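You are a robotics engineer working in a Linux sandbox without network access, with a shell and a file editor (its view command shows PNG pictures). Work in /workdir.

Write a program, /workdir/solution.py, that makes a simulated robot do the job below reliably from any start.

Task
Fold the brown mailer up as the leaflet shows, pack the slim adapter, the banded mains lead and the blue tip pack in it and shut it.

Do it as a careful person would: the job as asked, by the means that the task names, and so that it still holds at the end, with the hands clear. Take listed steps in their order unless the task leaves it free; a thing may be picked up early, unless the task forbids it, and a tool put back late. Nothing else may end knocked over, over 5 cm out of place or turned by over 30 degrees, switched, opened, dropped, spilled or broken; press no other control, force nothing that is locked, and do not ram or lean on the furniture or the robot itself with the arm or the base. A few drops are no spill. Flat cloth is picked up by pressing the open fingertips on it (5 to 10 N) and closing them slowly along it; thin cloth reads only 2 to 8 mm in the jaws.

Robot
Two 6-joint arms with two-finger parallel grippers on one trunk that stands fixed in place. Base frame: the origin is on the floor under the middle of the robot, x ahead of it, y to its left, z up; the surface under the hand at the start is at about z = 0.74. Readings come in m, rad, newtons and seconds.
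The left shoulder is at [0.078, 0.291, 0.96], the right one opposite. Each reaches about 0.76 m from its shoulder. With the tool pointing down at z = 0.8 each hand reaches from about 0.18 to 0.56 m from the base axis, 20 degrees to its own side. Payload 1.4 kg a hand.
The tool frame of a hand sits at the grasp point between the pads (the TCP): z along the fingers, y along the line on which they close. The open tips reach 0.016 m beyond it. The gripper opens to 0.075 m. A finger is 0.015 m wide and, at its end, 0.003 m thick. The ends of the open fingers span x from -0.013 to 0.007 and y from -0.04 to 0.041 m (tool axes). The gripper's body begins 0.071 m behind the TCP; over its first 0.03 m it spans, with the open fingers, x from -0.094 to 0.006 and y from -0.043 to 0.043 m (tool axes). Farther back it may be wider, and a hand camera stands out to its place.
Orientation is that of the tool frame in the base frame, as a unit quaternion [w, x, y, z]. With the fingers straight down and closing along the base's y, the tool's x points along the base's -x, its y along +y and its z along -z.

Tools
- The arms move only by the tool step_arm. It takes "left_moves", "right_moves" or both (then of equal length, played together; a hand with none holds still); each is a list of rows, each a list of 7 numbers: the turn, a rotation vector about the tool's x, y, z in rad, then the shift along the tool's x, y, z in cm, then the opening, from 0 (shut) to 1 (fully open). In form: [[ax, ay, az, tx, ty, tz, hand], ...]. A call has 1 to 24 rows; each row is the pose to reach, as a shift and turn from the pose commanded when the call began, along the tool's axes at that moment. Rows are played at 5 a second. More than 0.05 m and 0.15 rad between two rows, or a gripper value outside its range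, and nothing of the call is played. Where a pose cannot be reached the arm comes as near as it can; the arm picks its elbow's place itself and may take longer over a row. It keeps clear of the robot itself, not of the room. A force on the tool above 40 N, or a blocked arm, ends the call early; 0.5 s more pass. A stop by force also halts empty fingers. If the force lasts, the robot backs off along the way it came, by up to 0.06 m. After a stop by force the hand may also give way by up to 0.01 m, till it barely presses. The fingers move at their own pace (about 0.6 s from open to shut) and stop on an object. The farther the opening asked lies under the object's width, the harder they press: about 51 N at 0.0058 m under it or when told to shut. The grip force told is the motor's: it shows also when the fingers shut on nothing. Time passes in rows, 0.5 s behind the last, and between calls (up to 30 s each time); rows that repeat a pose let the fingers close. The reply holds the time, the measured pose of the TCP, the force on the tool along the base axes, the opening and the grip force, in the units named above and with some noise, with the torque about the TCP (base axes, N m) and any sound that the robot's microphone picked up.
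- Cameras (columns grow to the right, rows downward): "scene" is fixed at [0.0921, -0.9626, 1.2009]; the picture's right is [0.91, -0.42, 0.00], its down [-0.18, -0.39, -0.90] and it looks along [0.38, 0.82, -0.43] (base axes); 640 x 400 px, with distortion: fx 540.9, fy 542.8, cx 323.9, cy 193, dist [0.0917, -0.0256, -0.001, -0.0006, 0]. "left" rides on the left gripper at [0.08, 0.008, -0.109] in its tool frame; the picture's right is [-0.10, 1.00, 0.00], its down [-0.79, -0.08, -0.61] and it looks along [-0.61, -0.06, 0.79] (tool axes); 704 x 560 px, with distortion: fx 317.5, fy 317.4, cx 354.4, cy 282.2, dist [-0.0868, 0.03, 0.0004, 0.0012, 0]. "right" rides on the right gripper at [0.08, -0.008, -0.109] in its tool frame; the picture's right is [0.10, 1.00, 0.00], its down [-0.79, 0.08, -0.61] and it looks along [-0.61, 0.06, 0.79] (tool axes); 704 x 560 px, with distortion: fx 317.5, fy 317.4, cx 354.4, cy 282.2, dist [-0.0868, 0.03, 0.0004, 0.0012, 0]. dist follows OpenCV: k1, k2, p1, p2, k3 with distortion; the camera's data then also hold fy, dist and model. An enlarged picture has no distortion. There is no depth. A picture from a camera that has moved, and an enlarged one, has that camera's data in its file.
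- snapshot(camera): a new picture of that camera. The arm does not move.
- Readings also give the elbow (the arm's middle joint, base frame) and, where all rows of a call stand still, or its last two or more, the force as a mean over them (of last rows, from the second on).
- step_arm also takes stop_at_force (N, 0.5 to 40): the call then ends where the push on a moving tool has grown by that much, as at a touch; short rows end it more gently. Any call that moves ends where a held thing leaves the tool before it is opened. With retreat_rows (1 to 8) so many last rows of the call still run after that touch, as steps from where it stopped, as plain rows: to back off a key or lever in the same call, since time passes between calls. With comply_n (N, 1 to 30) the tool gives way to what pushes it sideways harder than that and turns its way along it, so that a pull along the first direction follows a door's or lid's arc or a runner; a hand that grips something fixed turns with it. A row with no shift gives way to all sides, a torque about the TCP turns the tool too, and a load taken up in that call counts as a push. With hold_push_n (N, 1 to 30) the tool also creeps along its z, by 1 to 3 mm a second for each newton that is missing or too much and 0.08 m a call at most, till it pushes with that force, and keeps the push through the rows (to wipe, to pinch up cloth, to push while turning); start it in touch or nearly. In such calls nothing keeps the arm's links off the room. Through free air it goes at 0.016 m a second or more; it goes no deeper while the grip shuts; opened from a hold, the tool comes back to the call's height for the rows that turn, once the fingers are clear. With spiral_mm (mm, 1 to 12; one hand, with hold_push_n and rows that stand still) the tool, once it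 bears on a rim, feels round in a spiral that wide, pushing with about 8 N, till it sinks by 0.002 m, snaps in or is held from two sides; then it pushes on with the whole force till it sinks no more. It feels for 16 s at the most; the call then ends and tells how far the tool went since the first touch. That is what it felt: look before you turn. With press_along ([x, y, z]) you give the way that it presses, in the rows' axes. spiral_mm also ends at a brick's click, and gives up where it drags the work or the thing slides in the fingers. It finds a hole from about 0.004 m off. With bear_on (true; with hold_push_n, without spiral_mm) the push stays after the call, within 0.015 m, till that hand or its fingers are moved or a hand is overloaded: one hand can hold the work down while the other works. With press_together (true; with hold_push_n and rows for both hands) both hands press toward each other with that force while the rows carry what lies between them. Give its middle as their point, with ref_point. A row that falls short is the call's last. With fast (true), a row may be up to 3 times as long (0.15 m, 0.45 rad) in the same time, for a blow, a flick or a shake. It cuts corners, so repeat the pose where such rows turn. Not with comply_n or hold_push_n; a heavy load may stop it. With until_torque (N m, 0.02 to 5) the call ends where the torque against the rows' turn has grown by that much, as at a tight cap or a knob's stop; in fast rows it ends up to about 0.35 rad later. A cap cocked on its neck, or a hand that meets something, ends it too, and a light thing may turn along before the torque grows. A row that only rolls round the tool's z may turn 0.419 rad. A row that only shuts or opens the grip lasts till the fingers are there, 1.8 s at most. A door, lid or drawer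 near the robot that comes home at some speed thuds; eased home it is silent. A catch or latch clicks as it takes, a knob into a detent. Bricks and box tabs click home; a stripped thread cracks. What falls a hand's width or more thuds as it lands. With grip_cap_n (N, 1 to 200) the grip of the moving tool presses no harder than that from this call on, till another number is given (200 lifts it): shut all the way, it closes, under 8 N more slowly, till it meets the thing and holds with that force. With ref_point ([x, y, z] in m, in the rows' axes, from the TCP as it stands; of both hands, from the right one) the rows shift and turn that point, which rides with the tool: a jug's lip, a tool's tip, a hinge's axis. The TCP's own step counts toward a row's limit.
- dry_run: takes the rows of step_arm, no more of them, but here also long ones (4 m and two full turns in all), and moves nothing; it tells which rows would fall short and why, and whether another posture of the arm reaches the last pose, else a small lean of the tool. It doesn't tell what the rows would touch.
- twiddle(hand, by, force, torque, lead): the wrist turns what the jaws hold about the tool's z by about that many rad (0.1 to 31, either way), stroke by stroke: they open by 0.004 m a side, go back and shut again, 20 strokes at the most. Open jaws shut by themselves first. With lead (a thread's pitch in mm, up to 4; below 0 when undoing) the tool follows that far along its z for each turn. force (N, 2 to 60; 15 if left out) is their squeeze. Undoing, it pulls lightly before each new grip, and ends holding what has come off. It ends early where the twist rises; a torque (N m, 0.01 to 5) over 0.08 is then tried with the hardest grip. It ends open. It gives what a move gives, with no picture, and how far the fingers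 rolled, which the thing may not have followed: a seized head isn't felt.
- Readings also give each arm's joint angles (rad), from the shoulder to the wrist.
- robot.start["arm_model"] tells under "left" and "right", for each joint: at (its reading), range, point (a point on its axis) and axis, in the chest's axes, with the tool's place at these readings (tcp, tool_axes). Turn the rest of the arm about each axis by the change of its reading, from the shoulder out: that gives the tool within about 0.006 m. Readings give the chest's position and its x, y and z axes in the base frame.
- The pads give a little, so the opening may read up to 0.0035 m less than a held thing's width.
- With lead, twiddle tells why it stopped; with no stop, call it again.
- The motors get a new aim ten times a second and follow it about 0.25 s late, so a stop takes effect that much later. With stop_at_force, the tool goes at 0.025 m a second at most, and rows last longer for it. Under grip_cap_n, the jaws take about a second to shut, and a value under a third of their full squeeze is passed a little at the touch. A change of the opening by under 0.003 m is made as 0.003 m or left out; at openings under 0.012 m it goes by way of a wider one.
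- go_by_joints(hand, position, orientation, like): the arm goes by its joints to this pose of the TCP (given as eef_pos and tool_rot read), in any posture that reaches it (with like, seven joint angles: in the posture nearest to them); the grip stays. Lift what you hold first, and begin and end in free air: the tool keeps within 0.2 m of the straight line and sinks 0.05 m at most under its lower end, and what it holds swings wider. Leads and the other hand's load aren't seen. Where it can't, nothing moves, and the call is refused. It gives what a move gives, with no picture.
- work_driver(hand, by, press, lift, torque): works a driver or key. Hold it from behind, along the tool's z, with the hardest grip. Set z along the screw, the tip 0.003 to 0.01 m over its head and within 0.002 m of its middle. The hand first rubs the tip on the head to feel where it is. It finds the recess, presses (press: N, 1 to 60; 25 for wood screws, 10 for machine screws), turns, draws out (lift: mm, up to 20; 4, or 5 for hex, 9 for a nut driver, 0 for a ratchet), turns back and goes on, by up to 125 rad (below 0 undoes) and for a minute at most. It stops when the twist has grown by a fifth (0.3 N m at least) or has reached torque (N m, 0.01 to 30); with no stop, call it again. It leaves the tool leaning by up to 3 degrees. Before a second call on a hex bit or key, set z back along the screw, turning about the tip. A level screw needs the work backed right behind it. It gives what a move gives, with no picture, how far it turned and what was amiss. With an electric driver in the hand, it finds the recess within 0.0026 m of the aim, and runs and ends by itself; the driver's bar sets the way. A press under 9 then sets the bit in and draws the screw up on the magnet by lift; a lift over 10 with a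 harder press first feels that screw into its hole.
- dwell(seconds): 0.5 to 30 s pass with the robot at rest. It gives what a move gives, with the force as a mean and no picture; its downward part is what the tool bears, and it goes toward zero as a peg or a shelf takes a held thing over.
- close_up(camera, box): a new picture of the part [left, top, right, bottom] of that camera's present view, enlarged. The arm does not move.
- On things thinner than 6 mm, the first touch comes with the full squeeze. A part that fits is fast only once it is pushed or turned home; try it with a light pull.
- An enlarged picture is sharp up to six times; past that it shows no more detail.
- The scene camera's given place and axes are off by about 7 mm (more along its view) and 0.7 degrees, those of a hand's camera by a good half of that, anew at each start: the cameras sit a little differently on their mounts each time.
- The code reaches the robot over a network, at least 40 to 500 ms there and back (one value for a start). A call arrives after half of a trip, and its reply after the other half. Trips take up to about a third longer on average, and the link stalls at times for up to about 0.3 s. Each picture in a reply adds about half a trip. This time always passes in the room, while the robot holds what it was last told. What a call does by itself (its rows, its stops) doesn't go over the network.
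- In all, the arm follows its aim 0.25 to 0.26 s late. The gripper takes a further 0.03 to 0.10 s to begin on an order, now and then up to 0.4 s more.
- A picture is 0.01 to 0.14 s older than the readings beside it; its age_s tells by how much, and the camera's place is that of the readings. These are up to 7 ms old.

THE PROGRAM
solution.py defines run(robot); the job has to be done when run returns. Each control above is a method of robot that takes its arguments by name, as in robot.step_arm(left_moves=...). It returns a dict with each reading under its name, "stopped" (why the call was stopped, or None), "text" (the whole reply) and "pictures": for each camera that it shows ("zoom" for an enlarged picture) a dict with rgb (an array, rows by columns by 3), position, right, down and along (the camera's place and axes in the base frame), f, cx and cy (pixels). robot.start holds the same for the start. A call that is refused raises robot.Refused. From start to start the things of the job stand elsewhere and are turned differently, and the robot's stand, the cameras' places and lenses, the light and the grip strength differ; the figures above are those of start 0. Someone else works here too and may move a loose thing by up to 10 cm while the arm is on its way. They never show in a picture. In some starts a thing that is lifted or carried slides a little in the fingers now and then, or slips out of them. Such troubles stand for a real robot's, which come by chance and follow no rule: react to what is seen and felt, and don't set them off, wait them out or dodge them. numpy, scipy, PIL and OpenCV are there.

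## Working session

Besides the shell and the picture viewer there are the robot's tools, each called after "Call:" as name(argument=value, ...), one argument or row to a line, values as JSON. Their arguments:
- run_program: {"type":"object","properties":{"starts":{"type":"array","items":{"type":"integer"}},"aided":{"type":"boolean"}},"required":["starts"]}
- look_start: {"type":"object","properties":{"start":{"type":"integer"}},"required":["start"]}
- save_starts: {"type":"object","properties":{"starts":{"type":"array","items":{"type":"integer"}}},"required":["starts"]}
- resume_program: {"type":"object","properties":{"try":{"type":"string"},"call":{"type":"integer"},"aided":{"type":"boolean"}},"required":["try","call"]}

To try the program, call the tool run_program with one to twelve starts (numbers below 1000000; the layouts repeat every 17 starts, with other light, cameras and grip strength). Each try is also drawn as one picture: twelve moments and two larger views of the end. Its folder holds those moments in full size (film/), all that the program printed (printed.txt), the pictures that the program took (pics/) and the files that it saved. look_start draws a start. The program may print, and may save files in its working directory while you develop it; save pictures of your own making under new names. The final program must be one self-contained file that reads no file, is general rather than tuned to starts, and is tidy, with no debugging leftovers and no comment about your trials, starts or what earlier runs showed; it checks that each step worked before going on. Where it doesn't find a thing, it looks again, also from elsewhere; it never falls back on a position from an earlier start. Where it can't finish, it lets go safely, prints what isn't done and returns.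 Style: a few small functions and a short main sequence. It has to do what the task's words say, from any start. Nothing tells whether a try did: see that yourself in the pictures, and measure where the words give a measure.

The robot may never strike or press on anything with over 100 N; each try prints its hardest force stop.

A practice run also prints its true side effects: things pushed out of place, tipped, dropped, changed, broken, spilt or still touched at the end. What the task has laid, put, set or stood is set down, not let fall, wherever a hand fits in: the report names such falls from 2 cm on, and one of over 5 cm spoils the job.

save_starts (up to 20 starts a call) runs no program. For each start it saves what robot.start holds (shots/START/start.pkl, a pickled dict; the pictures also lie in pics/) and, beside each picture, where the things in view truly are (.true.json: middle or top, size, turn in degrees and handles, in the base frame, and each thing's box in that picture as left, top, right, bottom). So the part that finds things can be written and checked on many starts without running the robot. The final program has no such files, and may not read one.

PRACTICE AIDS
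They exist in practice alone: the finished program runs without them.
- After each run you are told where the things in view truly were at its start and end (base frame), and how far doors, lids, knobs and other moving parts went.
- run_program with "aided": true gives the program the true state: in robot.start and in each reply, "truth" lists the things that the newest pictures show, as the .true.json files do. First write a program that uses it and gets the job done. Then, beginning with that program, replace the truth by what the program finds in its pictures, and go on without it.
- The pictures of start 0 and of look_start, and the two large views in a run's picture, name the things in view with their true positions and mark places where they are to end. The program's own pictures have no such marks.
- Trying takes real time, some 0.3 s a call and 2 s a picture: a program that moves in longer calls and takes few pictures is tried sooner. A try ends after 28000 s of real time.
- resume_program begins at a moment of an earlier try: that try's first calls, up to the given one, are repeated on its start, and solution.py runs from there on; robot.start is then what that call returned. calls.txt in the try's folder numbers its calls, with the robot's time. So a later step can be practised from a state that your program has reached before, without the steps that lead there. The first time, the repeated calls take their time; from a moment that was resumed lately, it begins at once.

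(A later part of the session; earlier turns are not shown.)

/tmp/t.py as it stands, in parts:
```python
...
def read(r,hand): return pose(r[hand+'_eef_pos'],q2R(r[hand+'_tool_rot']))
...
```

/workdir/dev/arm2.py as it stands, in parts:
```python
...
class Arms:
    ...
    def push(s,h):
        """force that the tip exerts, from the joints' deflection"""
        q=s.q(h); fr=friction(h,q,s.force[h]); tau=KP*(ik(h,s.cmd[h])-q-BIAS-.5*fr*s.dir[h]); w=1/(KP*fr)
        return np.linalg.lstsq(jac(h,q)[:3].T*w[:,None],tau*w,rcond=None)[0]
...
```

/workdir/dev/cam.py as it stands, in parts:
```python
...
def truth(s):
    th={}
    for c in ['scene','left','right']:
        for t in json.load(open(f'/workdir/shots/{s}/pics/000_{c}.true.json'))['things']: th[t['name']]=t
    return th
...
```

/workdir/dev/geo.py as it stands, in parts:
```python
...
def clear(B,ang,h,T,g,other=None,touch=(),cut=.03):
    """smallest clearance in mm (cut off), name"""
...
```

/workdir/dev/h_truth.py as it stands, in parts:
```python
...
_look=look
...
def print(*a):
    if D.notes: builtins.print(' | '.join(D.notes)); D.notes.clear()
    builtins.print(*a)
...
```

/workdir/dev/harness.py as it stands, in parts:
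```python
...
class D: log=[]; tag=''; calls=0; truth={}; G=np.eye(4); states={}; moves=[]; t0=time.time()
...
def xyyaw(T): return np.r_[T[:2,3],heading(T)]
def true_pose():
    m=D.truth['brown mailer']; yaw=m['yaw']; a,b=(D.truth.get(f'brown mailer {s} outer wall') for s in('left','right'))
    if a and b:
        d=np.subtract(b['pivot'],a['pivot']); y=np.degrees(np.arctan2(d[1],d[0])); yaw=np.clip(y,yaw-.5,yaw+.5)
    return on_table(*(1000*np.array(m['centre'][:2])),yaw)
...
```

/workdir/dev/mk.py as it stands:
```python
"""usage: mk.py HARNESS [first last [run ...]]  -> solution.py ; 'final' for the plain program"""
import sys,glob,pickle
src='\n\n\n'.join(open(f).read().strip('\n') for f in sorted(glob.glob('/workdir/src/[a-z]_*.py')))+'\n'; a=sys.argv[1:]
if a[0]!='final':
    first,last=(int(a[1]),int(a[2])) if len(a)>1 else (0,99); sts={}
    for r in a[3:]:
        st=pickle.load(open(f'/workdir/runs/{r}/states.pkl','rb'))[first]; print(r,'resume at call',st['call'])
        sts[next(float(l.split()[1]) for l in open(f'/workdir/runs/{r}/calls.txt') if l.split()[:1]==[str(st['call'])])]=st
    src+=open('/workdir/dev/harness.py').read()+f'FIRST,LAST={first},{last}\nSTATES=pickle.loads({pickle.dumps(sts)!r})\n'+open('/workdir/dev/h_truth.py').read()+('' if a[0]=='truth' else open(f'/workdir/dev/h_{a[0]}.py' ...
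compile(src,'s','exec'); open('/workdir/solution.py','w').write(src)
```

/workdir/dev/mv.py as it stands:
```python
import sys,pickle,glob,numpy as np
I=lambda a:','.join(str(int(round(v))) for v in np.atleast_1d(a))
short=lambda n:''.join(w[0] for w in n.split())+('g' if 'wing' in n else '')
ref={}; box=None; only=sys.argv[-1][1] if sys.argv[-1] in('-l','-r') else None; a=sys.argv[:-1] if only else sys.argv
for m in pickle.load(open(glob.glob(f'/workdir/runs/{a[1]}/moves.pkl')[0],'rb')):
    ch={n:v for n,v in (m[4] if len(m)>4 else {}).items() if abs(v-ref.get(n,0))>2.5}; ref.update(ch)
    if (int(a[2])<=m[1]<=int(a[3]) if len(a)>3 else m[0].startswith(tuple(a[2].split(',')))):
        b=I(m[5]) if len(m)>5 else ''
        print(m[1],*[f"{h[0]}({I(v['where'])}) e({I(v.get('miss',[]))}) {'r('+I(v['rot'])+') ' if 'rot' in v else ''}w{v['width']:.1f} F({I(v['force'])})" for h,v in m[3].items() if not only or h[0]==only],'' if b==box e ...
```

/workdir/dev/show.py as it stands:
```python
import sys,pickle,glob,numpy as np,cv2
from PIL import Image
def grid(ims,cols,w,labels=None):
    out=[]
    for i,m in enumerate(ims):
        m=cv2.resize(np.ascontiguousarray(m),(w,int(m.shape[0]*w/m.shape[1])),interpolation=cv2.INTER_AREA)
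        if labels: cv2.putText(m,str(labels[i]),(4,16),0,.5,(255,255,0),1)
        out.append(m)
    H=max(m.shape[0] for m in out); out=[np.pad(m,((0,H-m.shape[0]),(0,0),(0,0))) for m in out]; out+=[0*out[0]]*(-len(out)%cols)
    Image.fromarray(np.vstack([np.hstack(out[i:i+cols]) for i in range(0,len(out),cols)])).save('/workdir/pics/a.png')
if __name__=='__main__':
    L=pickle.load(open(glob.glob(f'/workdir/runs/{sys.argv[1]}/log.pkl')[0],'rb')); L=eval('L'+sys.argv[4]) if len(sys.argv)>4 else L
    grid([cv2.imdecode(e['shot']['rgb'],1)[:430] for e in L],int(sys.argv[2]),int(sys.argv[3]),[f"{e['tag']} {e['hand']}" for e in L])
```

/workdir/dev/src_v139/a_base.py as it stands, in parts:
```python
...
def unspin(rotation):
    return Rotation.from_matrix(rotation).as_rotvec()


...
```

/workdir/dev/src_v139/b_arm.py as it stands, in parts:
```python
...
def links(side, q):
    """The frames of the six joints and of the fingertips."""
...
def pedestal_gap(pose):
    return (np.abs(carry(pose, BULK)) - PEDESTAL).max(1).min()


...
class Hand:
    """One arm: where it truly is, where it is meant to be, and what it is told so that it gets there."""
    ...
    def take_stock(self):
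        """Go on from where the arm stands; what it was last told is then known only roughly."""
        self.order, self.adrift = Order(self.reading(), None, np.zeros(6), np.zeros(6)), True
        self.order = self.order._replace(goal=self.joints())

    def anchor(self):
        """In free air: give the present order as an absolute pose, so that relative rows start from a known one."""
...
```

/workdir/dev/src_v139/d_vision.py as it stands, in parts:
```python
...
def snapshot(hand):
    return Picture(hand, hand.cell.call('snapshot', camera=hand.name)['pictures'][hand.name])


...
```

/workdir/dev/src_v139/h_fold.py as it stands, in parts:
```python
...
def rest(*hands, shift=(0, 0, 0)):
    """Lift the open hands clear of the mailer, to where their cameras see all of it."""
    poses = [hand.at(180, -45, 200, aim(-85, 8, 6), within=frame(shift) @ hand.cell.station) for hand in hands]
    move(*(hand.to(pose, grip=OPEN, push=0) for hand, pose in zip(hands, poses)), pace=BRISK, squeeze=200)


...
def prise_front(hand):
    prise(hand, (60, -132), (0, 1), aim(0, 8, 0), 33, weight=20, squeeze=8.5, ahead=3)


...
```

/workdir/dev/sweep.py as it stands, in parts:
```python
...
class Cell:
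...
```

```bash
cd /workdir; cat dev/harness.py dev/h_truth.py; python3 dev/mk.py truth 0 7
```

```text
# ================= dev harness (never part of the final program)
import pickle,time,traceback,sys
np.set_printoptions(precision=1,suppress=True,linewidth=200)
class D: log=[]; tag=''; calls=0; truth={}; G=np.eye(4); states={}; moves=[]; t0=time.time()
_call=Cell.call
def call(self,control,**k):
    r=_call(self,control,**k); D.calls+=1
    for t in r.get('truth') or []: D.truth['brown mailer tuck flap' if 'tuck' in t['name'] else t['name']]=t
    D.fresh=r.get('truth')
    if r.get('stopped'): D.notes.append(f"STOP {D.calls} {r['stopped'][15:70]}")
    if 'heard' in r.get('text',''): D.notes.append(str(D.calls)+r['text'][r['text'].index('heard')+6:][:40].split('\n')[0])
    if 'out of reach' in r.get('text',''): print('  SHORT',D.tag,D.calls,[l for l in r['text'].split('\n') if 'out of reach' in l][0][:190].replace('approached as far as the arm can',''))
    if control=='step_arm': D.moves.append((D.tag,D.calls,r['t'],{h.name:dict(where=h.where(),width=h.width,force=r[h.name+'_contact_force']) for h in self.hands if h.name+'_moves' in k},true_angles(),xyyaw(inv(self.mailer.pose)@D.G@true_pose()) if 'brown mailer' in D.truth else 0,D.truth.get('brown mailer',{}).get('tilt')))
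    return r
Cell.call=call
_snapshot=snapshot
def snapshot(hand):
    p=_snapshot(hand); c=hand.cell
    D.log.append(dict(tag=D.tag,call=D.calls,hand=hand.name,shot=dict(p.shot,rgb=cv2.imencode('.png',p.shot['rgb'],[cv2.IMWRITE_PNG_COMPRESSION,1])[1]),q=p.joints,width=p.width,truth=D.fresh,errors=hand.errors.copy(),gains=hand.gains,mount=hand.given_mount,pose=c.mailer.pose.copy(),angles=dict(c.mailer.angles),G=D.G,places={t.name:v for t,v in c.places.items()}))
    return p
_move=move
def move(*legs,**k):
    _move(*legs,**k); m=D.moves[-1][3]
    for l in legs:
        h=l.hand
        if h.name in m: m[h.name].update(miss=(inv(h.cell.mailer.pose)@h.pose()-inv(h.cell.mailer.pose)@h.goal())[:3,3]*(-h.side,1,1),dq=h.joints()-h.order.goal,travel=h.order.travel,push=h.order.push,how=k,rot=np.degrees(inv(h.cell.mailer.pose)[:3,:3]@unspin(h.pose()[:3,:3]@h.goal()[:3,:3].T))*(1,-h.side,-h.side))
def xyyaw(T): return np.r_[T[:2,3],heading(T)]
def true_pose():
    m=D.truth['brown mailer']; yaw=m['yaw']; a,b=(D.truth.get(f'brown mailer {s} outer wall') for s in('left','right'))
    if a and b:
        d=np.subtract(b['pivot'],a['pivot']); y=np.degrees(np.arctan2(d[1],d[0])); yaw=np.clip(y,yaw-.5,yaw+.5)
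    return on_table(*(1000*np.array(m['centre'][:2])),yaw)
NAMES={n:'brown mailer '+{'front':'front wall','back':'back wall','tuck':'tuck flap'}.get(n,n.replace('wing','lid wing')) for n in list(PANELS)[1:]}
def true_angles(): return {n:D.truth[v]['now'] for n,v in NAMES.items() if v in D.truth}
def short(n): return 'floor' if n=='floor' else ''.join(w[0] for w in n.split())+('g' if 'wing' in n else '')
def fmt(A,ref): return ' '.join(f'{short(n)}{v:.0f}' for n,v in A.items() if abs(v-ref.get(n,0))>2.5)
def save_state(c,i):
    D.states[i]=dict(call=D.calls,hands={h.name:{k:(tuple(v) if k=='order' else v) for k,v in vars(h).items() if k!='cell'} for h in c.hands},pose=c.mailer.pose,angles=dict(c.mailer.angles),places={t.name:v for t,v in c.places.items()},taken=None if c.taken is None else np.packbits(c.taken),station=c.station,G=D.G,truth=dict(D.truth))
def load_state(robot,S):
    c=_Cell.__new__(_Cell); c.load=None; c.robot,c.reply,c.mailer=robot,robot.start,Mailer(); c.rounds=[]; c.attempt=0; c.clicks=0
    for n,v in S['hands'].items():
        h=Hand.__new__(Hand); h.gains=np.ones(3,np.float32); vars(h).update(v,cell=c); h.order=Order(*h.order); setattr(c,n,h)
    c.hands=c.left,c.right; c.mailer.pose,c.mailer.angles=S['pose'],{'floor':0,**S['angles']}; c.places={t:S['places'][t.name] for t in THINGS if t.name in S['places']}
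    c.taken=None if S['taken'] is None else np.unpackbits(S['taken'])[:len(MAP_X)*len(MAP_Y)].reshape(len(MAP_X),-1)>0
    c.station=S['station']; D.G=S['G']; D.calls=S['call']; D.truth=S['truth']; return c
def dump(): pickle.dump(D.log,open('log.pkl','wb')); pickle.dump(D.states,open('states.pkl','wb')); pickle.dump(D.moves,open('moves.pkl','wb'))
class Stop(BaseException): pass
D.step=0; D.depth=0
def unit(f,tag):
    def g(*a,**k):
        if D.depth: return f(*a,**k)
        i=D.step; D.step+=1
        if i<FIRST: return
        save_state(D.cell,i)
        if i>=LAST: raise Stop
        D.tag=f'{i}.{tag(*a)}'; D.depth=1
        try: return f(*a,**k)
        finally: D.depth=0
    return g
def gauge(c):
    if D.truth: D.G=c.mailer.pose@inv(true_pose())
    print('station',I(xyyaw(c.station)[:2]),'at',I(xyyaw(c.mailer.pose)),'gauge',I(xyyaw(c.mailer.pose)-xyyaw(true_pose())) if D.truth else '',[len(r) for r in c.rounds])
I=lambda a:','.join(str(int(round(v))) for v in np.atleast_1d(a))
_sq=square_blank
def square_blank(c): _sq(c); gauge(c)
survey=unit(survey,lambda c:'survey'); square_blank=unit(square_blank,lambda c:'square')
ensure=unit(ensure,lambda f,hands,*a:f.__name__+':'+''.join(h.name[0] for h in hands)); see_to=unit(see_to,lambda c,t,f,d:f.__name__+':'+t.name.split()[-1])
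_rest=rest
def rest(*h,**k):
    if D.depth or FIRST<=2: _rest(*h,**k)
_look=look
def look(c,expected=(),hands=()):
    before,old=dict(c.mailer.angles),c.mailer.pose; n=len(D.log); _look(c,expected,hands); A=c.mailer.angles; d=xyyaw(inv(old)@c.mailer.pose); s=''
    if D.truth:
        T,B=D.G@true_pose(),true_angles(); e=xyyaw(inv(T)@c.mailer.pose)
        for x in D.log[n:]: x['true']=(T,{**A,**B})
        s=(f' ERR {I(e)}' if max(abs(e[0]),abs(e[1]-1.5),3*abs(e[2]))>3.5 else '')+''.join(f' !{short(k)}{v:.0f}' for k,v in B.items() if abs(v-A[k])>(20 if 'top' in k else 4.5 if k in expected or k=='front' else 7))
    D.notes.append(f"{D.tag.split('.')[0]}"+(f'#{c.attempt}' if c.attempt else '')+' '+' '.join(f'{short(k)}{v:.0f}' for k,v in A.items() if abs(v-before[k])>3 or k in list(expected)[:1])+(f' moved {I(d)}' if max(abs(d[0]),abs(d[1]),3*abs(d[2]))>6 else '')+s+('' if len(D.log)-n<=2 else ' RELOOK'))
D.notes=[]
import builtins
def print(*a):
    if D.notes: builtins.print(' | '.join(D.notes)); D.notes.clear()
    builtins.print(*a)
_set_down=set_down
def set_down(g,place,*way):
    _set_down(g,place,*way); seen=g.hand.cell.places.get(g.thing); ok=seen is not None and agree(seen,place,14,12); t=D.truth.get(g.thing.name); c=g.hand.cell; off=''
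    if t: off=I(xyyaw(inv(place)@c.mailer.pose@inv(true_pose())@on_table(*(1000*np.array(t['centre'][:2])),t['yaw'])))+f" tilt{t['tilt']}"
    D.notes.append(f"set {g.thing.name.split()[-1]} {D.calls} {I(g[2:])} {'ok' if ok else 'NO'} off {off}"); return ok
_close_in=close_in
def close_in(g):
    was=g.hand.cell.places[g.thing]; ok=_close_in(g); now=g.hand.cell.places.get(g.thing)
    if not ok: D.notes.append(f"close_in failed {g.thing.name.split()[-1]} {D.calls} {I(xyyaw(was))}>{'' if now is None else I(xyyaw(now))}")
    return ok
_drag=drag_blank
def drag_blank(c): D.notes.append('drag '+I(xyyaw(inv(c.mailer.pose)@c.station))); _drag(c)
_cal=calibrate
def calibrate(c,r):
    m=_cal(c,r); D.notes.append(f'cal {m:.1f}'); return m
_Cell=Cell
def Cell(robot): D.cell=load_state(robot,STATES[min(STATES,key=lambda t:abs(t-robot.start['t']))]) if STATES else _Cell(robot); return D.cell
_run=run
def run(robot):
    try: _run(robot); save_state(D.cell,D.step)
    except Stop: pass
    except Exception: print('FAIL',D.tag,D.calls,[f"{f.name}:{f.lineno}" for f in traceback.extract_tb(sys.exc_info()[2])][2:],repr(sys.exc_info()[1]))
    dump(); print('t',round(D.cell.reply['t']),'calls',D.calls,'real',round(time.time()-D.t0))
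```

Call:
run_program(
  starts=[51],
  aided=true,
)

```text
start 51: the program ran to its end; ended at 309 s after 177 calls; force stops 0; side effects: none; picture: runs/140_start51/film.png
truly, at the start (base frame, m): brown mailer middle [0.366, -0.027, 0.741], turned -78.0 degrees; slim adapter middle [0.411, 0.278, 0.753], turned -7.0 degrees; brown mailer inside top [0.37, -0.026, 0.743], turned -78.0 degrees; banded mains lead middle [0.544, 0.354, 0.749], turned -165.0 degrees; blue tip pack middle [0.369, -0.336, 0.749], turned -59.0 degrees; brown mailer right outer wall middle [0.395, -0.161, 0.741], turned to 0.0 degrees (shut 90.0, open 0.0); brown mailer right wall top middle [0.403, -0.197, 0.741], turned to 0.0 degrees (shut 90.0, open 0.0); brown mailer right front ear middle [0.299, -0.173, 0.741], turned to -0.0 degrees (shut 90.0, open 0.0); brown mailer right inner wall middle [0.411, -0.233, 0.741], turned to 0.0 degrees (shut 90.0, open 0.0); brown mailer left inner wall middle [0.321, 0.18, 0.741], turned to 0.0 degrees (shut 90.0, open 0.0); brown mailer left wall top middle [0.328, 0.144, 0.741], turned to 0.0 degrees (shut 90.0, open 0.0); brown mailer right back ear middle [0.488, -0.132, 0.741], turned to 0.0 degrees (shut 90.0, open 0.0); brown mailer left outer wall middle [0.336, 0.108, 0.741], turned to 0.0 degrees (shut 90.0, open 0.0); brown mailer front wall middle [0.27, -0.047, 0.741], turned to 0.0 degrees (shut 90.0, open 0.0); brown mailer left back ear middle [0.433, 0.12, 0.741], turned to 0.0 degrees (shut 90.0, open 0.0); brown mailer back wall middle [0.462, -0.006, 0.741], turned to -0.0 degrees (shut 90.0, open 0.0)
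truly, at the end (base frame, m): brown mailer middle [0.375, 0.041, 0.742], turned -89.0 degrees; slim adapter middle [0.356, 0.483, 0.753], turned -30.0 degrees; brown mailer inside top [0.379, 0.041, 0.743], turned -89.0 degrees; banded mains lead middle [0.544, 0.354, 0.749], turned -165.0 degrees; blue tip pack middle [0.376, -0.453, 0.749], turned -90.0 degrees; brown mailer right inner wall middle [0.378, -0.169, 0.754], turned to 22.1 degrees (shut 90.0, open 0.0); brown mailer right wall top middle [0.378, -0.134, 0.742], turned to -0.5 degrees (shut 90.0, open 0.0); brown mailer left inner wall middle [0.371, 0.251, 0.75], turned to 15.1 degrees (shut 90.0, open 0.0); brown mailer right front ear middle [0.281, -0.09, 0.748], turned to 0.1 degrees (shut 90.0, open 0.0); brown mailer right outer wall middle [0.377, -0.097, 0.742], turned to 0.1 degrees (shut 90.0, open 0.0); brown mailer left wall top middle [0.372, 0.216, 0.742], turned to -0.9 degrees (shut 90.0, open 0.0); brown mailer left front ear middle [0.277, 0.168, 0.748], turned to 0.0 degrees (shut 90.0, open 0.0); brown mailer left outer wall middle [0.373, 0.178, 0.742], turned to 0.2 degrees (shut 90.0, open 0.0); brown mailer right back ear middle [0.474, -0.085, 0.751], turned to 19.6 degrees (shut 90.0, open 0.0); brown mailer left back ear middle [0.469, 0.17, 0.747], turned to 11.2 degrees (shut 90.0, open 0.0); brown mailer front wall middle [0.278, 0.039, 0.748], turned to 11.6 degrees (shut 90.0, open 0.0)
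truly, parts that move: brown mailer right outer wall turns from 90 (shut) to 0 (open) degrees: 0 at the start, -0.1 to 0.2 on the way, 0.1 at the end; brown mailer right wall top turns from 90 (shut) to 0 (open) degrees: 0 at the start, -2 to 0.6 on the way, -0.5 at the end; brown mailer right front ear turns from 90 (shut) to 0 (open) degrees: -0 at the start, -0 to 0.1 on the way, 0.1 at the end; brown mailer right inner wall turns from 90 (shut) to 0 (open) degrees: 0 at the start, 0 to 52.8 on the way, 22.1 at the end; brown mailer left inner wall turns from 90 (shut) to 0 (open) degrees: 0 at the start, 0 to 41.1 on the way, 15.1 at the end; brown mailer left wall top turns from 90 (shut) to 0 (open) degrees: 0 at the start, -1.2 to 2.4 on the way, -0.9 at the end; brown mailer right back ear turns from 90 (shut) to 0 (open) degrees: 0 at the start, 0 to 47.9 on the way, 19.6 at the end; brown mailer left outer wall turns from 90 (shut) to 0 (open) degrees: 0 at the start, -0.1 to 0.2 on the way, 0.2 at the end
cal 0.5 | set adapter 29 180,-25,15,0 ok off 3,5,179 tilt0 | set pack 45 180,0,15,0 ok off 1,-5,179 tilt0 | drag -62,27,-12 | cal 0.7 | drag -19,-2,0 | cal 0.7
station 372,40 at 374,36,-91 gauge -6,-8,-2 [8, 10, 10]
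2 riw10 | 2#1 riw23 | 3 rbe9 | 3#1 rbe19 | 4 liw16 | 5 lbe12 | 6 f0 | 6#1 f8
t 309 calls 177 real 612
```

```bash
cd /workdir; python3 dev/mv.py 140_start51 6.; echo; python3 dev/mv.py 140_start51 2.,3. -r; ls runs/139_start51/film; cat runs/139_start51/pics/156_left.json
```

```text
158 r(63,-106,18) e(4,-5,-2) r(-1,-1,0) w74.5 F(0,0,2) [0,-2,0]
159 r(60,-103,4) e(0,-2,6) r(0,0,0) w74.5 F(-1,0,8) 
160 r(60,-105,1) e(0,-5,3) r(-1,0,0) w74.2 F(-2,2,23) 
161 r(60,-93,4) e(0,2,2) r(0,0,0) w46.5 F(-3,-1,21) [0,-3,0]
162 r(59,-68,3) e(-1,21,-15) r(5,1,0) w0.0 F(-2,-2,14) [0,-6,0]
163 r(60,-99,28) e(0,-9,11) r(-4,0,-1) w74.5 F(-4,-3,5) 
164 r(60,-101,71) e(1,-5,1) r(-2,0,1) w74.8 F(2,4,-1) 
165 l(185,-48,205) e(-1,1,5) r(1,0,0) w75.0 F(1,-1,0) r(177,-43,199) e(2,1,-1) r(0,0,0) w74.8 F(0,0,-2) 
168 r(64,-109,17) e(5,-5,-3) r(-1,-1,0) w74.8 F(0,0,1) [0,-3,0]
169 r(61,-105,4) e(1,-2,6) r(0,0,0) w74.5 F(-2,-1,7) [0,-2,0]
170 r(61,-107,1) e(1,-4,3) r(-1,0,0) w74.5 F(-5,-2,22) 
171 r(62,-104,5) e(1,-6,4) r(-1,0,1) w64.1 F(-5,0,22) [0,-3,0] f7
172 r(63,-93,20) e(3,0,2) r(0,0,1) w63.8 F(-6,-1,19) [0,-2,0] f37
173 r(61,-98,26) e(1,-5,9) r(-2,0,0) w74.5 F(-4,-3,5)  f12
174 r(61,-105,71) e(2,-7,1) r(-2,0,1) w75.0 F(4,3,0) 
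175 l(186,-44,206) e(0,2,6) r(1,0,0) w75.0 F(2,0,-1) r(177,-39,201) e(2,1,1) r(0,0,0) w75.0 F(0,1,-3) 

98 r(215,-5,19) e(2,-5,-1) r(-1,-1,1) w75.0 F(0,0,2) [0,0,0]
99 r(213,1,4) e(0,1,6) r(0,0,0) w75.0 F(-1,1,9) 
100 r(213,-2,1) e(0,-2,3) r(0,-1,1) w74.5 F(0,6,18) 
101 r(210,-4,5) e(4,-3,3) r(-1,0,0) w67.8 F(-2,-2,17) [2,0,0] riw5
102 r(199,0,19) e(-1,0,-1) r(0,0,0) w51.5 F(0,0,15) [3,0,0] riw12
103 r(208,0,31) e(9,0,11) r(0,-4,1) w74.2 F(-2,-2,6) 
104 r(213,0,70) e(6,-1,0) r(0,-2,-1) w74.8 F(4,2,0) [2,0,0]
105 r(176,-45,203) e(0,0,3) r(0,0,0) w74.8 F(0,0,-1) 
108 r(221,-5,19) e(3,-6,-1) r(-2,0,0) w74.8 F(0,1,2) [-1,-2,0]
109 r(217,0,4) e(1,0,6) r(0,0,0) w74.5 F(-2,2,10) 
110 r(217,-2,1) e(1,-2,3) r(0,-1,0) w74.2 F(1,4,19) 
111 r(213,-4,6) e(4,-3,4) r(-1,-1,0) w59.4 F(-2,-2,18) [2,-3,0] riw18
112 r(202,-1,24) e(-1,-1,4) r(0,0,0) w58.5 F(-3,-2,18)  riw53
113 r(207,0,31) e(4,0,11) r(0,-2,0) w74.8 F(-3,-4,5)  riw22
114 r(216,0,71) e(5,0,1) r(0,-1,-1) w75.0 F(4,3,-1) 
115 r(171,-47,204) e(-2,0,4) r(1,0,0) w75.0 F(1,0,-2) 
118 r(133,84,17) e(2,-6,-3) r(-1,-1,0) w75.0 F(1,-1,2) [0,-2,0]
119 r(129,89,5) e(-1,-1,7) r(0,0,0) w75.0 F(-1,0,8) 
120 r(131,83,-1) e(0,-7,1) r(-1,-1,0) w74.8 F(1,1,18) 
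121 r(126,83,3) e(1,-7,2) r(-1,0,0) w66.9 F(-2,-2,17) [1,-2,0] rbe6
122 r(120,87,19) e(1,-3,1) r(-1,-1,1) w55.2 F(-2,-3,16) [-1,-2,0] rbe36
123 r(128,89,29) e(9,-1,12) r(0,-4,1) w74.5 F(-1,-3,6)  rbe8
124 r(132,91,69) e(6,1,-1) r(0,-2,-1) w75.0 F(5,4,-1) 
125 r(171,-46,198) e(-1,0,-2) r(0,0,0) w75.0 F(0,1,-3) 
128 r(134,84,16) e(2,-5,-4) r(-2,-1,0) w75.0 F(0,0,1) [-1,-3,0]
129 r(133,90,5) e(0,0,7) r(0,0,0) w75.0 F(-2,0,6) 
130 r(135,84,-1) e(1,-6,1) r(-1,-1,0) w75.0 F(0,2,19) 
131 r(127,85,3) e(-1,-5,1) r(-1,0,0) w60.8 F(-2,-1,17) [0,-3,0] rbe15
132 r(120,88,20) e(-2,-2,2) r(0,0,1) w52.9 F(0,0,17) [-1,-3,0] rbe48
133 r(127,90,30) e(5,0,12) r(1,-3,1) w74.2 F(-4,-6,4)  rbe20
134 r(136,91,69) e(7,0,-1) r(0,-2,0) w74.5 F(4,3,0) 
135 r(171,-46,202) e(0,1,2) r(0,0,0) w74.5 F(-1,1,-2) 
00_0s.png
01_22s.png
02_47s.png
03_66s.png
04_87s.png
05_120s.png
06_142s.png
07_183s.png
08_217s.png
09_255s.png
10_322s.png
11_376s.pngcat: runs/139_start51/pics/156_left.json: No such file or directory
```

```bash
cd /workdir; cat > dev/h_res.py <<'E'

_ls=load_state
def load_state(robot,S):
    c=_ls(robot,S)
    for t in robot.start.get('truth') or []: D.truth[t['name']]=t
    for h in c.hands: h.take_stock()
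    for h in c.hands: h.anchor()
    rest0=_rest; rest0(*c.hands)
    p=snapshot(c.right); p=snapshot(c.left)
    c.mailer.pose=D.G@true_pose(); _look(c); print('pose',xyyaw(c.mailer.pose),'true',xyyaw(true_pose()))
    return c
_lead=Hand.lead
def lead(self,q,travel,push):
    o=_lead(self,q,travel,push); g=pedestal_gap(o.told)
    if g<5+3*self.cell.attempt and push.any():
        a=np.degrees(norm(unspin(o.told[:3,:3].T@links(self.side,q)[6][:3,:3]))); D.notes.append(f'gap{g:.0f} a{a:.0f}')
    return o
Hand.lead=lead
E
python3 dev/mk.py res 6 7 140_start51
```

```text
140_start51 resume at call 157
```

Call:
resume_program(
  try="139_start51",
  call=157,
  aided=true,
)

```text
start 51: the program ran to its end; ended at 313 s after 27 calls; force stops 0; side effects: none; picture: runs/141_start51/film.png
truly, at the start (base frame, m): brown mailer middle [0.366, -0.027, 0.741], turned -78.0 degrees; slim adapter middle [0.411, 0.278, 0.753], turned -7.0 degrees; brown mailer inside top [0.37, -0.026, 0.743], turned -78.0 degrees; banded mains lead middle [0.544, 0.354, 0.749], turned -165.0 degrees; blue tip pack middle [0.369, -0.336, 0.749], turned -59.0 degrees; brown mailer right outer wall middle [0.395, -0.161, 0.741], turned to 0.0 degrees (shut 90.0, open 0.0); brown mailer right wall top middle [0.403, -0.197, 0.741], turned to 0.0 degrees (shut 90.0, open 0.0); brown mailer right front ear middle [0.299, -0.173, 0.741], turned to -0.0 degrees (shut 90.0, open 0.0); brown mailer right inner wall middle [0.411, -0.233, 0.741], turned to 0.0 degrees (shut 90.0, open 0.0); brown mailer left inner wall middle [0.321, 0.18, 0.741], turned to 0.0 degrees (shut 90.0, open 0.0); brown mailer left wall top middle [0.328, 0.144, 0.741], turned to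 0.0 degrees (shut 90.0, open 0.0); brown mailer right back ear middle [0.488, -0.132, 0.741], turned to 0.0 degrees (shut 90.0, open 0.0); brown mailer left outer wall middle [0.336, 0.108, 0.741], turned to 0.0 degrees (shut 90.0, open 0.0); brown mailer front wall middle [0.27, -0.047, 0.741], turned to 0.0 degrees (shut 90.0, open 0.0); brown mailer left back ear middle [0.433, 0.12, 0.741], turned to 0.0 degrees (shut 90.0, open 0.0); brown mailer back wall middle [0.462, -0.006, 0.741], turned to -0.0 degrees (shut 90.0, open 0.0)
truly, at the end (base frame, m): brown mailer middle [0.377, 0.042, 0.742], turned -90.0 degrees; slim adapter middle [0.357, 0.454, 0.753], turned -3.0 degrees; brown mailer inside top [0.381, 0.042, 0.743], turned -90.0 degrees; banded mains lead middle [0.544, 0.354, 0.749], turned -165.0 degrees; blue tip pack middle [0.383, -0.498, 0.749], turned -92.0 degrees; brown mailer left inner wall middle [0.375, 0.253, 0.75], turned to 13.7 degrees (shut 90.0, open 0.0); brown mailer right inner wall middle [0.378, -0.169, 0.75], turned to 14.9 degrees (shut 90.0, open 0.0); brown mailer left wall top middle [0.375, 0.217, 0.742], turned to -0.3 degrees (shut 90.0, open 0.0); brown mailer right wall top middle [0.378, -0.133, 0.742], turned to -0.8 degrees (shut 90.0, open 0.0); brown mailer left front ear middle [0.28, 0.17, 0.748], turned to 0.0 degrees (shut 90.0, open 0.0); brown mailer right front ear middle [0.282, -0.088, 0.748], turned to 0.1 degrees (shut 90.0, open 0.0); brown mailer right outer wall middle [0.378, -0.096, 0.742], turned to 0.4 degrees (shut 90.0, open 0.0); brown mailer left outer wall middle [0.376, 0.179, 0.742], turned to 0.2 degrees (shut 90.0, open 0.0); brown mailer right back ear middle [0.474, -0.085, 0.751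], turned to 18.1 degrees (shut 90.0, open 0.0); brown mailer left back ear middle [0.472, 0.17, 0.751], turned to 19.4 degrees (shut 90.0, open 0.0); brown mailer front wall middle [0.28, 0.041, 0.748], turned to 11.3 degrees (shut 90.0, open 0.0)
truly, parts that move: brown mailer right outer wall turns from 90 (shut) to 0 (open) degrees: 0 at the start, -0.1 to 0.5 on the way, 0.4 at the end; brown mailer right wall top turns from 90 (shut) to 0 (open) degrees: 0 at the start, -1.2 to 1.9 on the way, -0.8 at the end; brown mailer right front ear turns from 90 (shut) to 0 (open) degrees: -0 at the start, -0 to 0.1 on the way, 0.1 at the end; brown mailer right inner wall turns from 90 (shut) to 0 (open) degrees: 0 at the start, 0 to 41 on the way, 14.9 at the end; brown mailer left inner wall turns from 90 (shut) to 0 (open) degrees: 0 at the start, 0 to 38.6 on the way, 13.7 at the end; brown mailer left wall top turns from 90 (shut) to 0 (open) degrees: 0 at the start, -0.3 to 5.3 on the way, -0.3 at the end; brown mailer right back ear turns from 90 (shut) to 0 (open) degrees: 0 at the start, 0 to 46 on the way, 18.1 at the end; brown mailer left outer wall turns from 90 (shut) to 0 (open) degrees: 0 at the start, -0.1 to 0.2 on the way, 0.2 at the end
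pose [373.2  35.4 -91.6] true [380.   42.  -89.4]
6 f-1 !riw15 !lbe20 | gap7 a5 | gap5 a8 | gap4 a10 | gap7 a10 | 6#1 f12 !riw15 !lbe19
t 313 calls 184 real 451
```

```bash
cd /workdir; python3 dev/mv.py 141_start51 6. -r; for f in $(ls -d runs/*_start* | sort -t/ -k2 -n | awk -F'[/_]' '$2>=105'); do s=$(grep -o -E '(^|\| )(2|3|4|5|6)(#[0-9])? [a-z]+-?[0-9]+' $f/printed.txt 2>/dev/null | sed 's/^| //' | tr '\n' ';'); g=$(grep -o 'station.*gauge [-0-9,]*' $f/printed.txt); [ -n "$s" ] && echo "${f#runs/} $g $s"; done
```

```text
165 r(65,-106,17) e(5,-6,-3) r(-1,-1,0) w75.0 F(0,1,0) [1,1,0]
166 r(59,-102,4) e(-1,-2,6) r(0,0,0) w75.0 F(0,0,6) 
167 r(59,-104,1) e(-1,-4,3) r(0,0,0) w74.8 F(-2,1,22) 
168 r(59,-88,4) e(-1,7,2) r(1,0,0) w36.7 F(-1,0,19) [1,-1,0]
169 r(59,-68,2) e(-1,21,-15) r(5,1,1) w0.0 F(-2,-2,15) [1,-3,0]
170 r(60,-98,27) e(0,-8,10) r(-4,0,-1) w74.5 F(-2,-1,6) [1,-2,0]
171 r(60,-101,69) e(0,-6,-1) r(-2,0,0) w75.0 F(3,4,0) 
172 r(178,-40,200) e(0,0,0) r(0,0,0) w75.0 F(1,0,-2) 
175 r(63,-108,17) e(4,-4,-3) r(-1,-1,0) w75.0 F(1,0,2) [-1,-1,0]
176 r(60,-104,4) e(0,-1,6) r(0,0,0) w75.0 F(0,0,6) 
177 r(60,-106,1) e(0,-3,3) r(-1,0,0) w74.8 F(-5,0,23) 
178 r(61,-102,5) e(1,-5,3) r(0,-1,1) w66.4 F(-6,0,21)  f5
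179 r(63,-92,19) e(3,1,2) r(1,-1,1) w64.7 F(-5,-1,20)  f35
180 r(61,-98,26) e(1,-5,9) r(-1,0,0) w74.2 F(-5,-3,4)  f11
181 r(58,-101,71) e(-1,-3,1) r(-1,0,0) w74.5 F(4,4,-1) 
182 r(178,-39,200) e(2,1,0) r(0,0,0) w74.5 F(-1,1,-2) 
106_start10 station 365,80 at 368,81,-92 gauge 11,-2,-1 2 riw14;3 rbe14;4 liw19;5 lbe18;6 f12;
106_start11 station 385,0 at 389,-1,-89 gauge -3,3,0 2 riw14;3 rbe14;4 liw15;5 lbe16;6 f11;
106_start14 station 372,40 at 374,44,-89 gauge -10,10,1 2 riw17;3 rbe12;4 liw12;5 lbe13;6 f8;
106_start15 station 365,80 at 368,83,-91 gauge 5,1,0 2 riw16;3 rbe14;4 liw15;5 lbe5;5#1 lbe18;6 f10;
106_start16 station 380,20 at 371,22,-91 gauge -4,-1,-1 2 riw3;2#1 riw16;3 rbe10;4 liw16;5 lbe12;6 f12;
106_start3 station 365,80 at 367,82,-89 gauge 5,2,1 2 f4;3 rbe14;4 liw18;5 lbe1;5#1 lbe0;5#2 lbe2;5#3 lbe2;5#4 lbe0;
114_start19 station 365,80 at 367,70,-90 gauge 5,-7,-1 2 riw16;3 rbe10;4 liw15;5 lbe12;6 f10;
114_start20 station 365,80 at 369,81,-88 gauge 6,3,1 2 riw14;3 rbe14;4 liw16;5 f-6;6 f12;
114_start25 station 368,60 at 372,62,-90 gauge 10,-4,-1 2 riw16;3 rbe16;4 liw16;5 lbe17;6 f14;
114_start27 station 365,80 at 368,80,-92 gauge 11,-2,-1 2 riw15;3 rbe11;4 liw16;5 lbe15;6 f10;
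114_start32 station 365,80 at 370,83,-92 gauge 4,2,0 2 riw14;3 rbe13;4 liw18;5 lbe14;6 f-1;6#1 f10;
116_start17 station 380,20 at 381,15,-91 gauge -8,-8,-2 2 riw14;3 rbe10;4 liw15;5 lbe12;6 f8;
116_start18 station 365,80 at 368,80,-89 gauge -5,-1,0 2 riw14;3 rbe7;3#1 rbe18;4 liw15;5 lbe2;5#1 lbe15;6 f10;
116_start21 station 385,0 at 389,0,-88 gauge 2,2,0 2 riw16;3 rbe14;4 liw15;5 lbe14;6 f10;
116_start26 station 385,0 at 390,-9,-92 gauge 5,0,0 2 riw12;3 rbe14;4 liw16;5 lbe15;6 f1;6#1 f1;6#2 f10;
116_start27 station 365,80 at 364,80,-93 gauge 11,-2,-1 2 riw14;3 rbe10;4 liw14;5 lbe15;6 f6;6#1 f12;
116_start32 station 365,80 at 368,83,-91 gauge 5,2,0 2 riw14;3 rbe4;3#1 rbe16;4 liw16;5 lbe16;6 f10;
117_start22 station 385,0 at 390,-1,-90 gauge -9,6,1 2 riw16;3 rbe14;4 liw17;5 lbe10;5#1 lbe20;6 f10;
117_start23 station 372,40 at 371,42,-93 gauge 0,0,0 2 riw14;3 rbe14;4 liw16;5 lbe16;6 f12;
117_start24 station 385,0 at 386,-10,-88 gauge 0,1,0 2 riw15;3 rbe10;4 liw14;5 lbe12;6 f10;
117_start28 station 385,0 at 391,-2,-87 gauge -3,3,0 2 riw14;3 rbe15;4 liw16;5 lbe12;6 f13;
117_start29 station 385,0 at 392,-1,-89 gauge 6,8,1 2 riw15;3 rbe13;4 liw15;5 lbe11;6 f9;
117_start30 station 365,80 at 363,69,-89 gauge -6,0,0 2 f8;3 f2;3#1 rbe18;4 liw18;5 lbe12;6 f12;
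117_start31 station 372,40 at 378,47,-90 gauge -10,12,1 2 riw16;3 rbe8;3#1 rbe16;4 liw14;5 lbe11;6 f2;6#1 f11;
117_start33 station 380,20 at 374,19,-91 gauge -4,-2,-1 2 riw16;3 rbe8;3#1 rbe18;4 liw16;5 lbe16;6 f10;
137_start34 station 372,40 at 376,36,-91 gauge -7,-8,-2 2 riw15;3 rbe12;4 liw16;5 f-2;6 f10;
137_start39 station 385,0 at 391,-1,-89 gauge -8,6,1 2 riw14;3 rbe11;3#1 rbe20;4 liw18;5 lbe11;5#1 lbe20;6 f11;
140_start51 station 372,40 at 374,36,-91 gauge -6,-8,-2 2 riw10;2#1 riw23;3 rbe9;3#1 rbe19;4 liw16;5 lbe12;6 f0;6#1 f8;
141_start51  6 f-1;6#1 f12;
```

```bash
cd /workdir; cat dev/fake.py | head -60; cat dev/sweep.py; cat dev/off.py
```

```text
"""offline reach check: python3 dev/fake.py RUN CALL"""
import sys,pickle,glob,runpy,io,contextlib,os,numpy as np
sys.path.insert(0,'/workdir/dev')
from base1 import *
tr=pickle.load(open(glob.glob(f'/workdir/runs/{sys.argv[1]}*/trace.pkl')[0],'rb'))
r0=[t for t in tr if t[0]<=int(sys.argv[2])][-1]
class Fake:
    Refused=RuntimeError
    def __init__(s): s.start=dict(r0[2],text='',pictures={}); s.r=dict(s.start); s.cmd=dict(r0[1]); s.n=0
    def step_arm(s,**k):
        for h in SIDE:
            if h+'_moves' in k:
                m=k[h+'_moves'][-1]; s.cmd[h]=s.cmd[h]@pose(np.array(m[3:6])/100,rv(m[:3])); s.n+=len(k[h+'_moves'])
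                s.r=dict(s.r,**{h+'_eef_pos':s.cmd[h][:3,3],h+'_tool_rot':R2q(s.cmd[h][:3,:3])})
        return s.r
    def __getattr__(s,n): return lambda **k:dict(s.r,pictures={c:{'rgb':np.zeros((4,4,3),np.uint8)} for c in('zoom','left','right','scene')})
os.makedirs('/tmp/fk',exist_ok=True); os.chdir('/tmp/fk'); o=io.StringIO()
try:
    with contextlib.redirect_stdout(o): runpy.run_path('/workdir/solution.py')['run'](Fake())
    print('fake ok')
except Exception as e:
    import traceback; print(traceback.format_exc()[-700:]); print(o.getvalue()[-300:])
print([l for l in o.getvalue().split('\n') if 'soft' in l][:8])
"""offline: play the choreography on a perfect robot, check joints / gaps / leaflet"""
import sys,glob,numpy as np
import geo, base1
src=''.join(open(f'/workdir/src/{f}.py').read() for f in ['a_base','b_arm','c_card','h_fold','i_lid'])
exec(src); feel_card=lambda *a:0; white_balance=lambda a:1; FLEX=0*FLEX; BACKLASH=0*BACKLASH
def Q(R): q=Rotation.from_matrix(R).as_quat(); return [q[3],*q[:3]]
class Cell:
    def __init__(s,x0,y0,yaw=-90):
        s.mailer=Mailer(); s.attempt=0; s.load=None; s.station=s.mailer.pose=on_table(x0,y0,yaw); s.reply={'pictures':{n:dict(rgb=0,right=X,down=Y,along=Z,position=X) for n in ('left','right')}}; s.rec=[]; s.told=[]; s.tag=''; s.calls=0; s.rows=0
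        for n,sg in(('left',1),('right',-1)): s.put(n,frame((300,150*sg,1000),DOWN))
        s.hands=s.left,s.right=Hand(s,'left'),Hand(s,'right')
    def put(s,n,T): T=T@inv(TIP); s.reply.update({n+'_eef_pos':T[:3,3]/1000,n+'_tool_rot':Q(T[:3,:3]),n+'_gripper_width':.003})
    def call(s,name,**k): s.calls+=1; s.rows+=max(len(v) for v in k.values() if isinstance(v,list)); return dict(stopped=None,text='')
_move,_st=move,stations
def stations(legs,pace,least):
    rows=_st(legs,pace,least); c=legs[0].hand.cell
    for r in rows:
        d={h.name:(h.goal(),h.opening) for h in(c.left,c.right)}; d.update({l.hand.name:(p,l.grip) for l,p in zip(legs,r)}); c.rec.append((c.tag,d))
    return rows
_or=orders
def orders(legs,rows):
    t=_or(legs,rows); c=legs[0].hand.cell
    c.told+=[(c.tag,l.hand.name,o.told,l.grip,l.hand.order.push) for r in t for l,o in zip(legs,r)]
    return t
def move(*legs,**k):
    _move(*legs,**k)
    for l in legs: l.hand.cell.put(l.hand.name,l.hand.goal())
def look(c,e=(),hands=()): rest(*(hands or c.hands)); c.mailer.angles.update(e)
def play(c):
    L,R=c.left,c.right
    def S(f,*a,r=True):
        c.tag=f.__name__+':'+''.join(h.name[0] for h in a if isinstance(h,Hand)); f(*a)
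        if r: c.tag+='>rest'; rest(L,R)
    S(rest,L,R)
    for h in(R,L): S(prise_flap,h); S(prise_back_ear,h)
    S(prise_front,R); c.mailer.angles['front']=12; S(raise_front,R); c.mailer.angles['front']=42; S(raise_front,R)
    for h in(R,L): S(fold_front_ear,h)
    S(right_front,R)
    for h in(R,L): S(fold_back_ear,h)
    c.mailer.angles['front']=87; S(fold_side,R); c.mailer.angles['back']=50; S(raise_back,L); c.mailer.angles['right outer wall']=90; S(fold_side,L); S(seat_walls,L,R); c.mailer.angles.update(tuck=53,lid=2)
    S(bend_wings,L,R); S(crease_wings,L,R); c.mailer.angles['tuck']=0; S(bend_tuck,R); c.mailer.angles['tuck']=59; S(lower_lid,R); c.mailer.angles.update(lid=54,tuck=56); c.attempt=1; S(lower_lid,R); S(press_lid,R)
def M(T): T=T@inv(TIP); T=T.copy(); T[:3,3]/=1000; return T
def leaf(x,y): return [np.array([[x+dx,y+dy,.74+dz] for dx,dz in((0,0),(.14,.265),(.18,0)) for dy in(0,-.4)])]
if __name__=='__main__':
  for x0,y0 in eval(sys.argv[1]):
    c=Cell(x0,y0)
    try: play(c)
    except Trouble as e: print('TROUBLE',c.tag,e)
    print('==',x0,y0,'calls',c.calls,'rows',c.rows); out={}
    for tag,d in c.rec:
        A={h:geo.arm_parts(h,M(T),g/75) for h,(T,g) in d.items()}; o=out.setdefault(tag,dict(m=(9,''),arm=1,plate=1,leaf=1))
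        for h in d:
            q=base1.ik(h,M(d[h][0])); q=LOW if q is None else q; mm=np.minimum(q-LOW,HIGH-q); o['m']=min(o['m'],(base1.margin(h,M(d[h][0])),h[0]+str(mm.argmin()+1))); o['plate']=min(o['plate'],geo.gap(A[h][:-1],geo.PLATE)[0])
        o['arm']=min(o['arm'],geo.gap(A['left'],A['right'])[0]); lf=geo.gap(A['right'],leaf(.453,-.149))
        if lf[0]<o['leaf']: o['leaf'],o['lp']=lf[0],' '+geo.NAMES[lf[1]]+str((1000*M(d['right'][0])[:3,3]).round())
    for tag,h,T,g,_ in c.told:
        d=geo.gap(geo.arm_parts(h,M(T),g/75)[:-1],geo.PLATE); o=out[tag]; o['told']=min(o.get('told',(1,)),(d[0],h[0],geo.NAMES[d[1]])); o['ped']=min(o.get('ped',(99,)),(round(pedestal_gap(T)),h[0],*(carry(inv(c.station),T[:3,3])).round().astype(int).tolist()))
    for t,o in out.items():
        s=(f" m{o['m'][0]:.2f}{o['m'][1]}" if o['m'][0]<.2 else '')+''.join(f" {k}{o[k]*1000:.0f}" for k,l in(('arm',.035),('plate',.04),('leaf',.025)) if o[k]<l)
        if o['told'][0]<.035: s+=f" told{o['told'][0]*1000:.0f}{o['told'][1:]}"
        if o['ped'][0]<16: s+=f" PED{o['ped']}"
        if o['leaf']<.025: s+=o['lp']
        if s: print('  ',t,s)
"""offline helpers: exec this file to load the program's parts and logged pictures"""
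import sys,glob,pickle,time,numpy as np
from show import grid
np.set_printoptions(precision=2,suppress=True,linewidth=200,legacy='1.25')
exec(''.join(open(f).read() for f in sorted(glob.glob('/workdir/src/[a-z]_*.py'))))
class FakeRobot:
    Refused=RuntimeError
    def __init__(s,start): s.start=start
def cell_for(start=0): return Cell(FakeRobot(pickle.load(open('/workdir/shots/0/start.pkl','rb'))))
def rgb_of(e): return e['shot']['rgb'] if e['shot']['rgb'].ndim==3 else cv2.imdecode(e['shot']['rgb'],1)
def pic(c,e):
    h=getattr(c,e['hand']); h.errors,h.given_mount,h.gains=e['errors'].copy(),e['mount'],e['gains']; c.reply=dict(c.reply,**{h.name+'_gripper_width':e['width']/1000})
    p=Picture(h,dict(e['shot'],rgb=rgb_of(e))); p.joints=e['q']; p.tag=e['tag']; p.truth=e.get('truth')
    c.mailer.pose,c.mailer.angles=e['pose'].copy(),dict(e['angles']); c.places={t:e['places'][t.name] for t in THINGS if t.name in e['places']}; return p
def load(run):
    L=pickle.load(open(glob.glob(f'/workdir/runs/{run}')[0]+'/log.pkl','rb')); g={}
    for e in L:
        if 'gains' not in e:
            if e['hand'] not in g: g[e['hand']]=white_balance(rgb_of(e))
            e['gains']=g[e['hand']]
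    return cell_for(),L
def xyyaw(T): return np.r_[T[:2,3],heading(T)]
def truth_of(e,name):
    t={t['name']:t for t in e['truth']}.get(name); return None if t is None else on_table(*(1000*np.array(t['centre'][:2])),t['yaw'])
def draw(p,camera,angles,k=2):
    im=cv2.resize(p.shot['rgb'],None,fx=k,fy=k,interpolation=cv2.INTER_CUBIC)
    for u,v in outline(p,camera,angles)[2]: cv2.circle(im,(int(k*u+k/2),int(k*v+k/2)),k,(0,255,0),-1)
    cs,_=cv2.findContours(p.clear.astype(np.uint8),cv2.RETR_LIST,cv2.CHAIN_APPROX_SIMPLE); cv2.drawContours(im,[k*c for c in cs],-1,(255,0,0),1)
    return im[:410*k]
```

```bash
cd /workdir/dev; cat > t70.py <<'E'
import sys; sys.argv=['x']
exec(open('sweep.py').read().split("if __name__")[0])
np.set_printoptions(precision=1,suppress=True,linewidth=200)
_lead=Hand.lead; gives=[]
def lead(self,q,travel,push):
    o=_lead(self,q,travel,push); a=self.cell.attempt; self.cell.attempt=-999; free=_lead(self,q,travel,push); self.cell.attempt=a
    gives.append((pedestal_gap(free.told),np.degrees(norm(unspin(o.told[:3,:3]@free.told[:3,:3].T))),norm((o.told-free.told)[:3,3]))); return o
Hand.lead=lead
for x,y in (385,0),(374,36),(368,36),(362,36),(358,36),(365,80),(356,80):
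  s=''
  for att in range(5):
    c=Cell(x,y); rest(*c.hands); c.attempt=att; gives.clear(); prise_front(c.right); g=np.array(gives)
    s+=f' | {att}: gap {g[:,0].min():.0f} rot {g[:,1].max():.1f} sh {g[:,2].max():.0f}'
  print(x,y,s)
E
python3 t70.py
```

```text
385 0  | 0: gap 26 rot 0.0 sh 0 | 1: gap 23 rot 0.0 sh 0 | 2: gap 21 rot 0.0 sh 0 | 3: gap 18 rot 0.0 sh 0 | 4: gap 15 rot 0.0 sh 0
374 36  | 0: gap 17 rot 0.0 sh 0 | 1: gap 14 rot 0.0 sh 0 | 2: gap 11 rot 0.0 sh 0 | 3: gap 8 rot 0.5 sh 3 | 4: gap 6 rot 1.8 sh 10
368 36  | 0: gap 11 rot 0.0 sh 0 | 1: gap 8 rot 0.0 sh 0 | 2: gap 6 rot 0.4 sh 2 | 3: gap 3 rot 1.8 sh 10 | 4: gap 0 rot 3.2 sh 18
362 36  | 0: gap 6 rot 0.0 sh 0 | 1: gap 3 rot 0.4 sh 2 | 2: gap 0 rot 1.8 sh 10 | 3: gap -3 rot 3.1 sh 17 | 4: gap -5 rot 5.0 sh 24
358 36  | 0: gap 2 rot 0.0 sh 0 | 1: gap -1 rot 1.3 sh 7 | 2: gap -3 rot 2.7 sh 15 | 3: gap -6 rot 4.1 sh 21 | 4: gap -9 rot 6.9 sh 30
365 80  | 0: gap 9 rot 0.0 sh 0 | 1: gap 7 rot 0.0 sh 0 | 2: gap 4 rot 0.9 sh 6 | 3: gap 1 rot 2.5 sh 15 | 4: gap -2 rot 4.0 sh 24
356 80  | 0: gap 1 rot 0.0 sh 0 | 1: gap -2 rot 1.5 sh 9 | 2: gap -4 rot 3.2 sh 19 | 3: gap -7 rot 4.9 sh 28 | 4: gap -10 rot 8.4 sh 37
```

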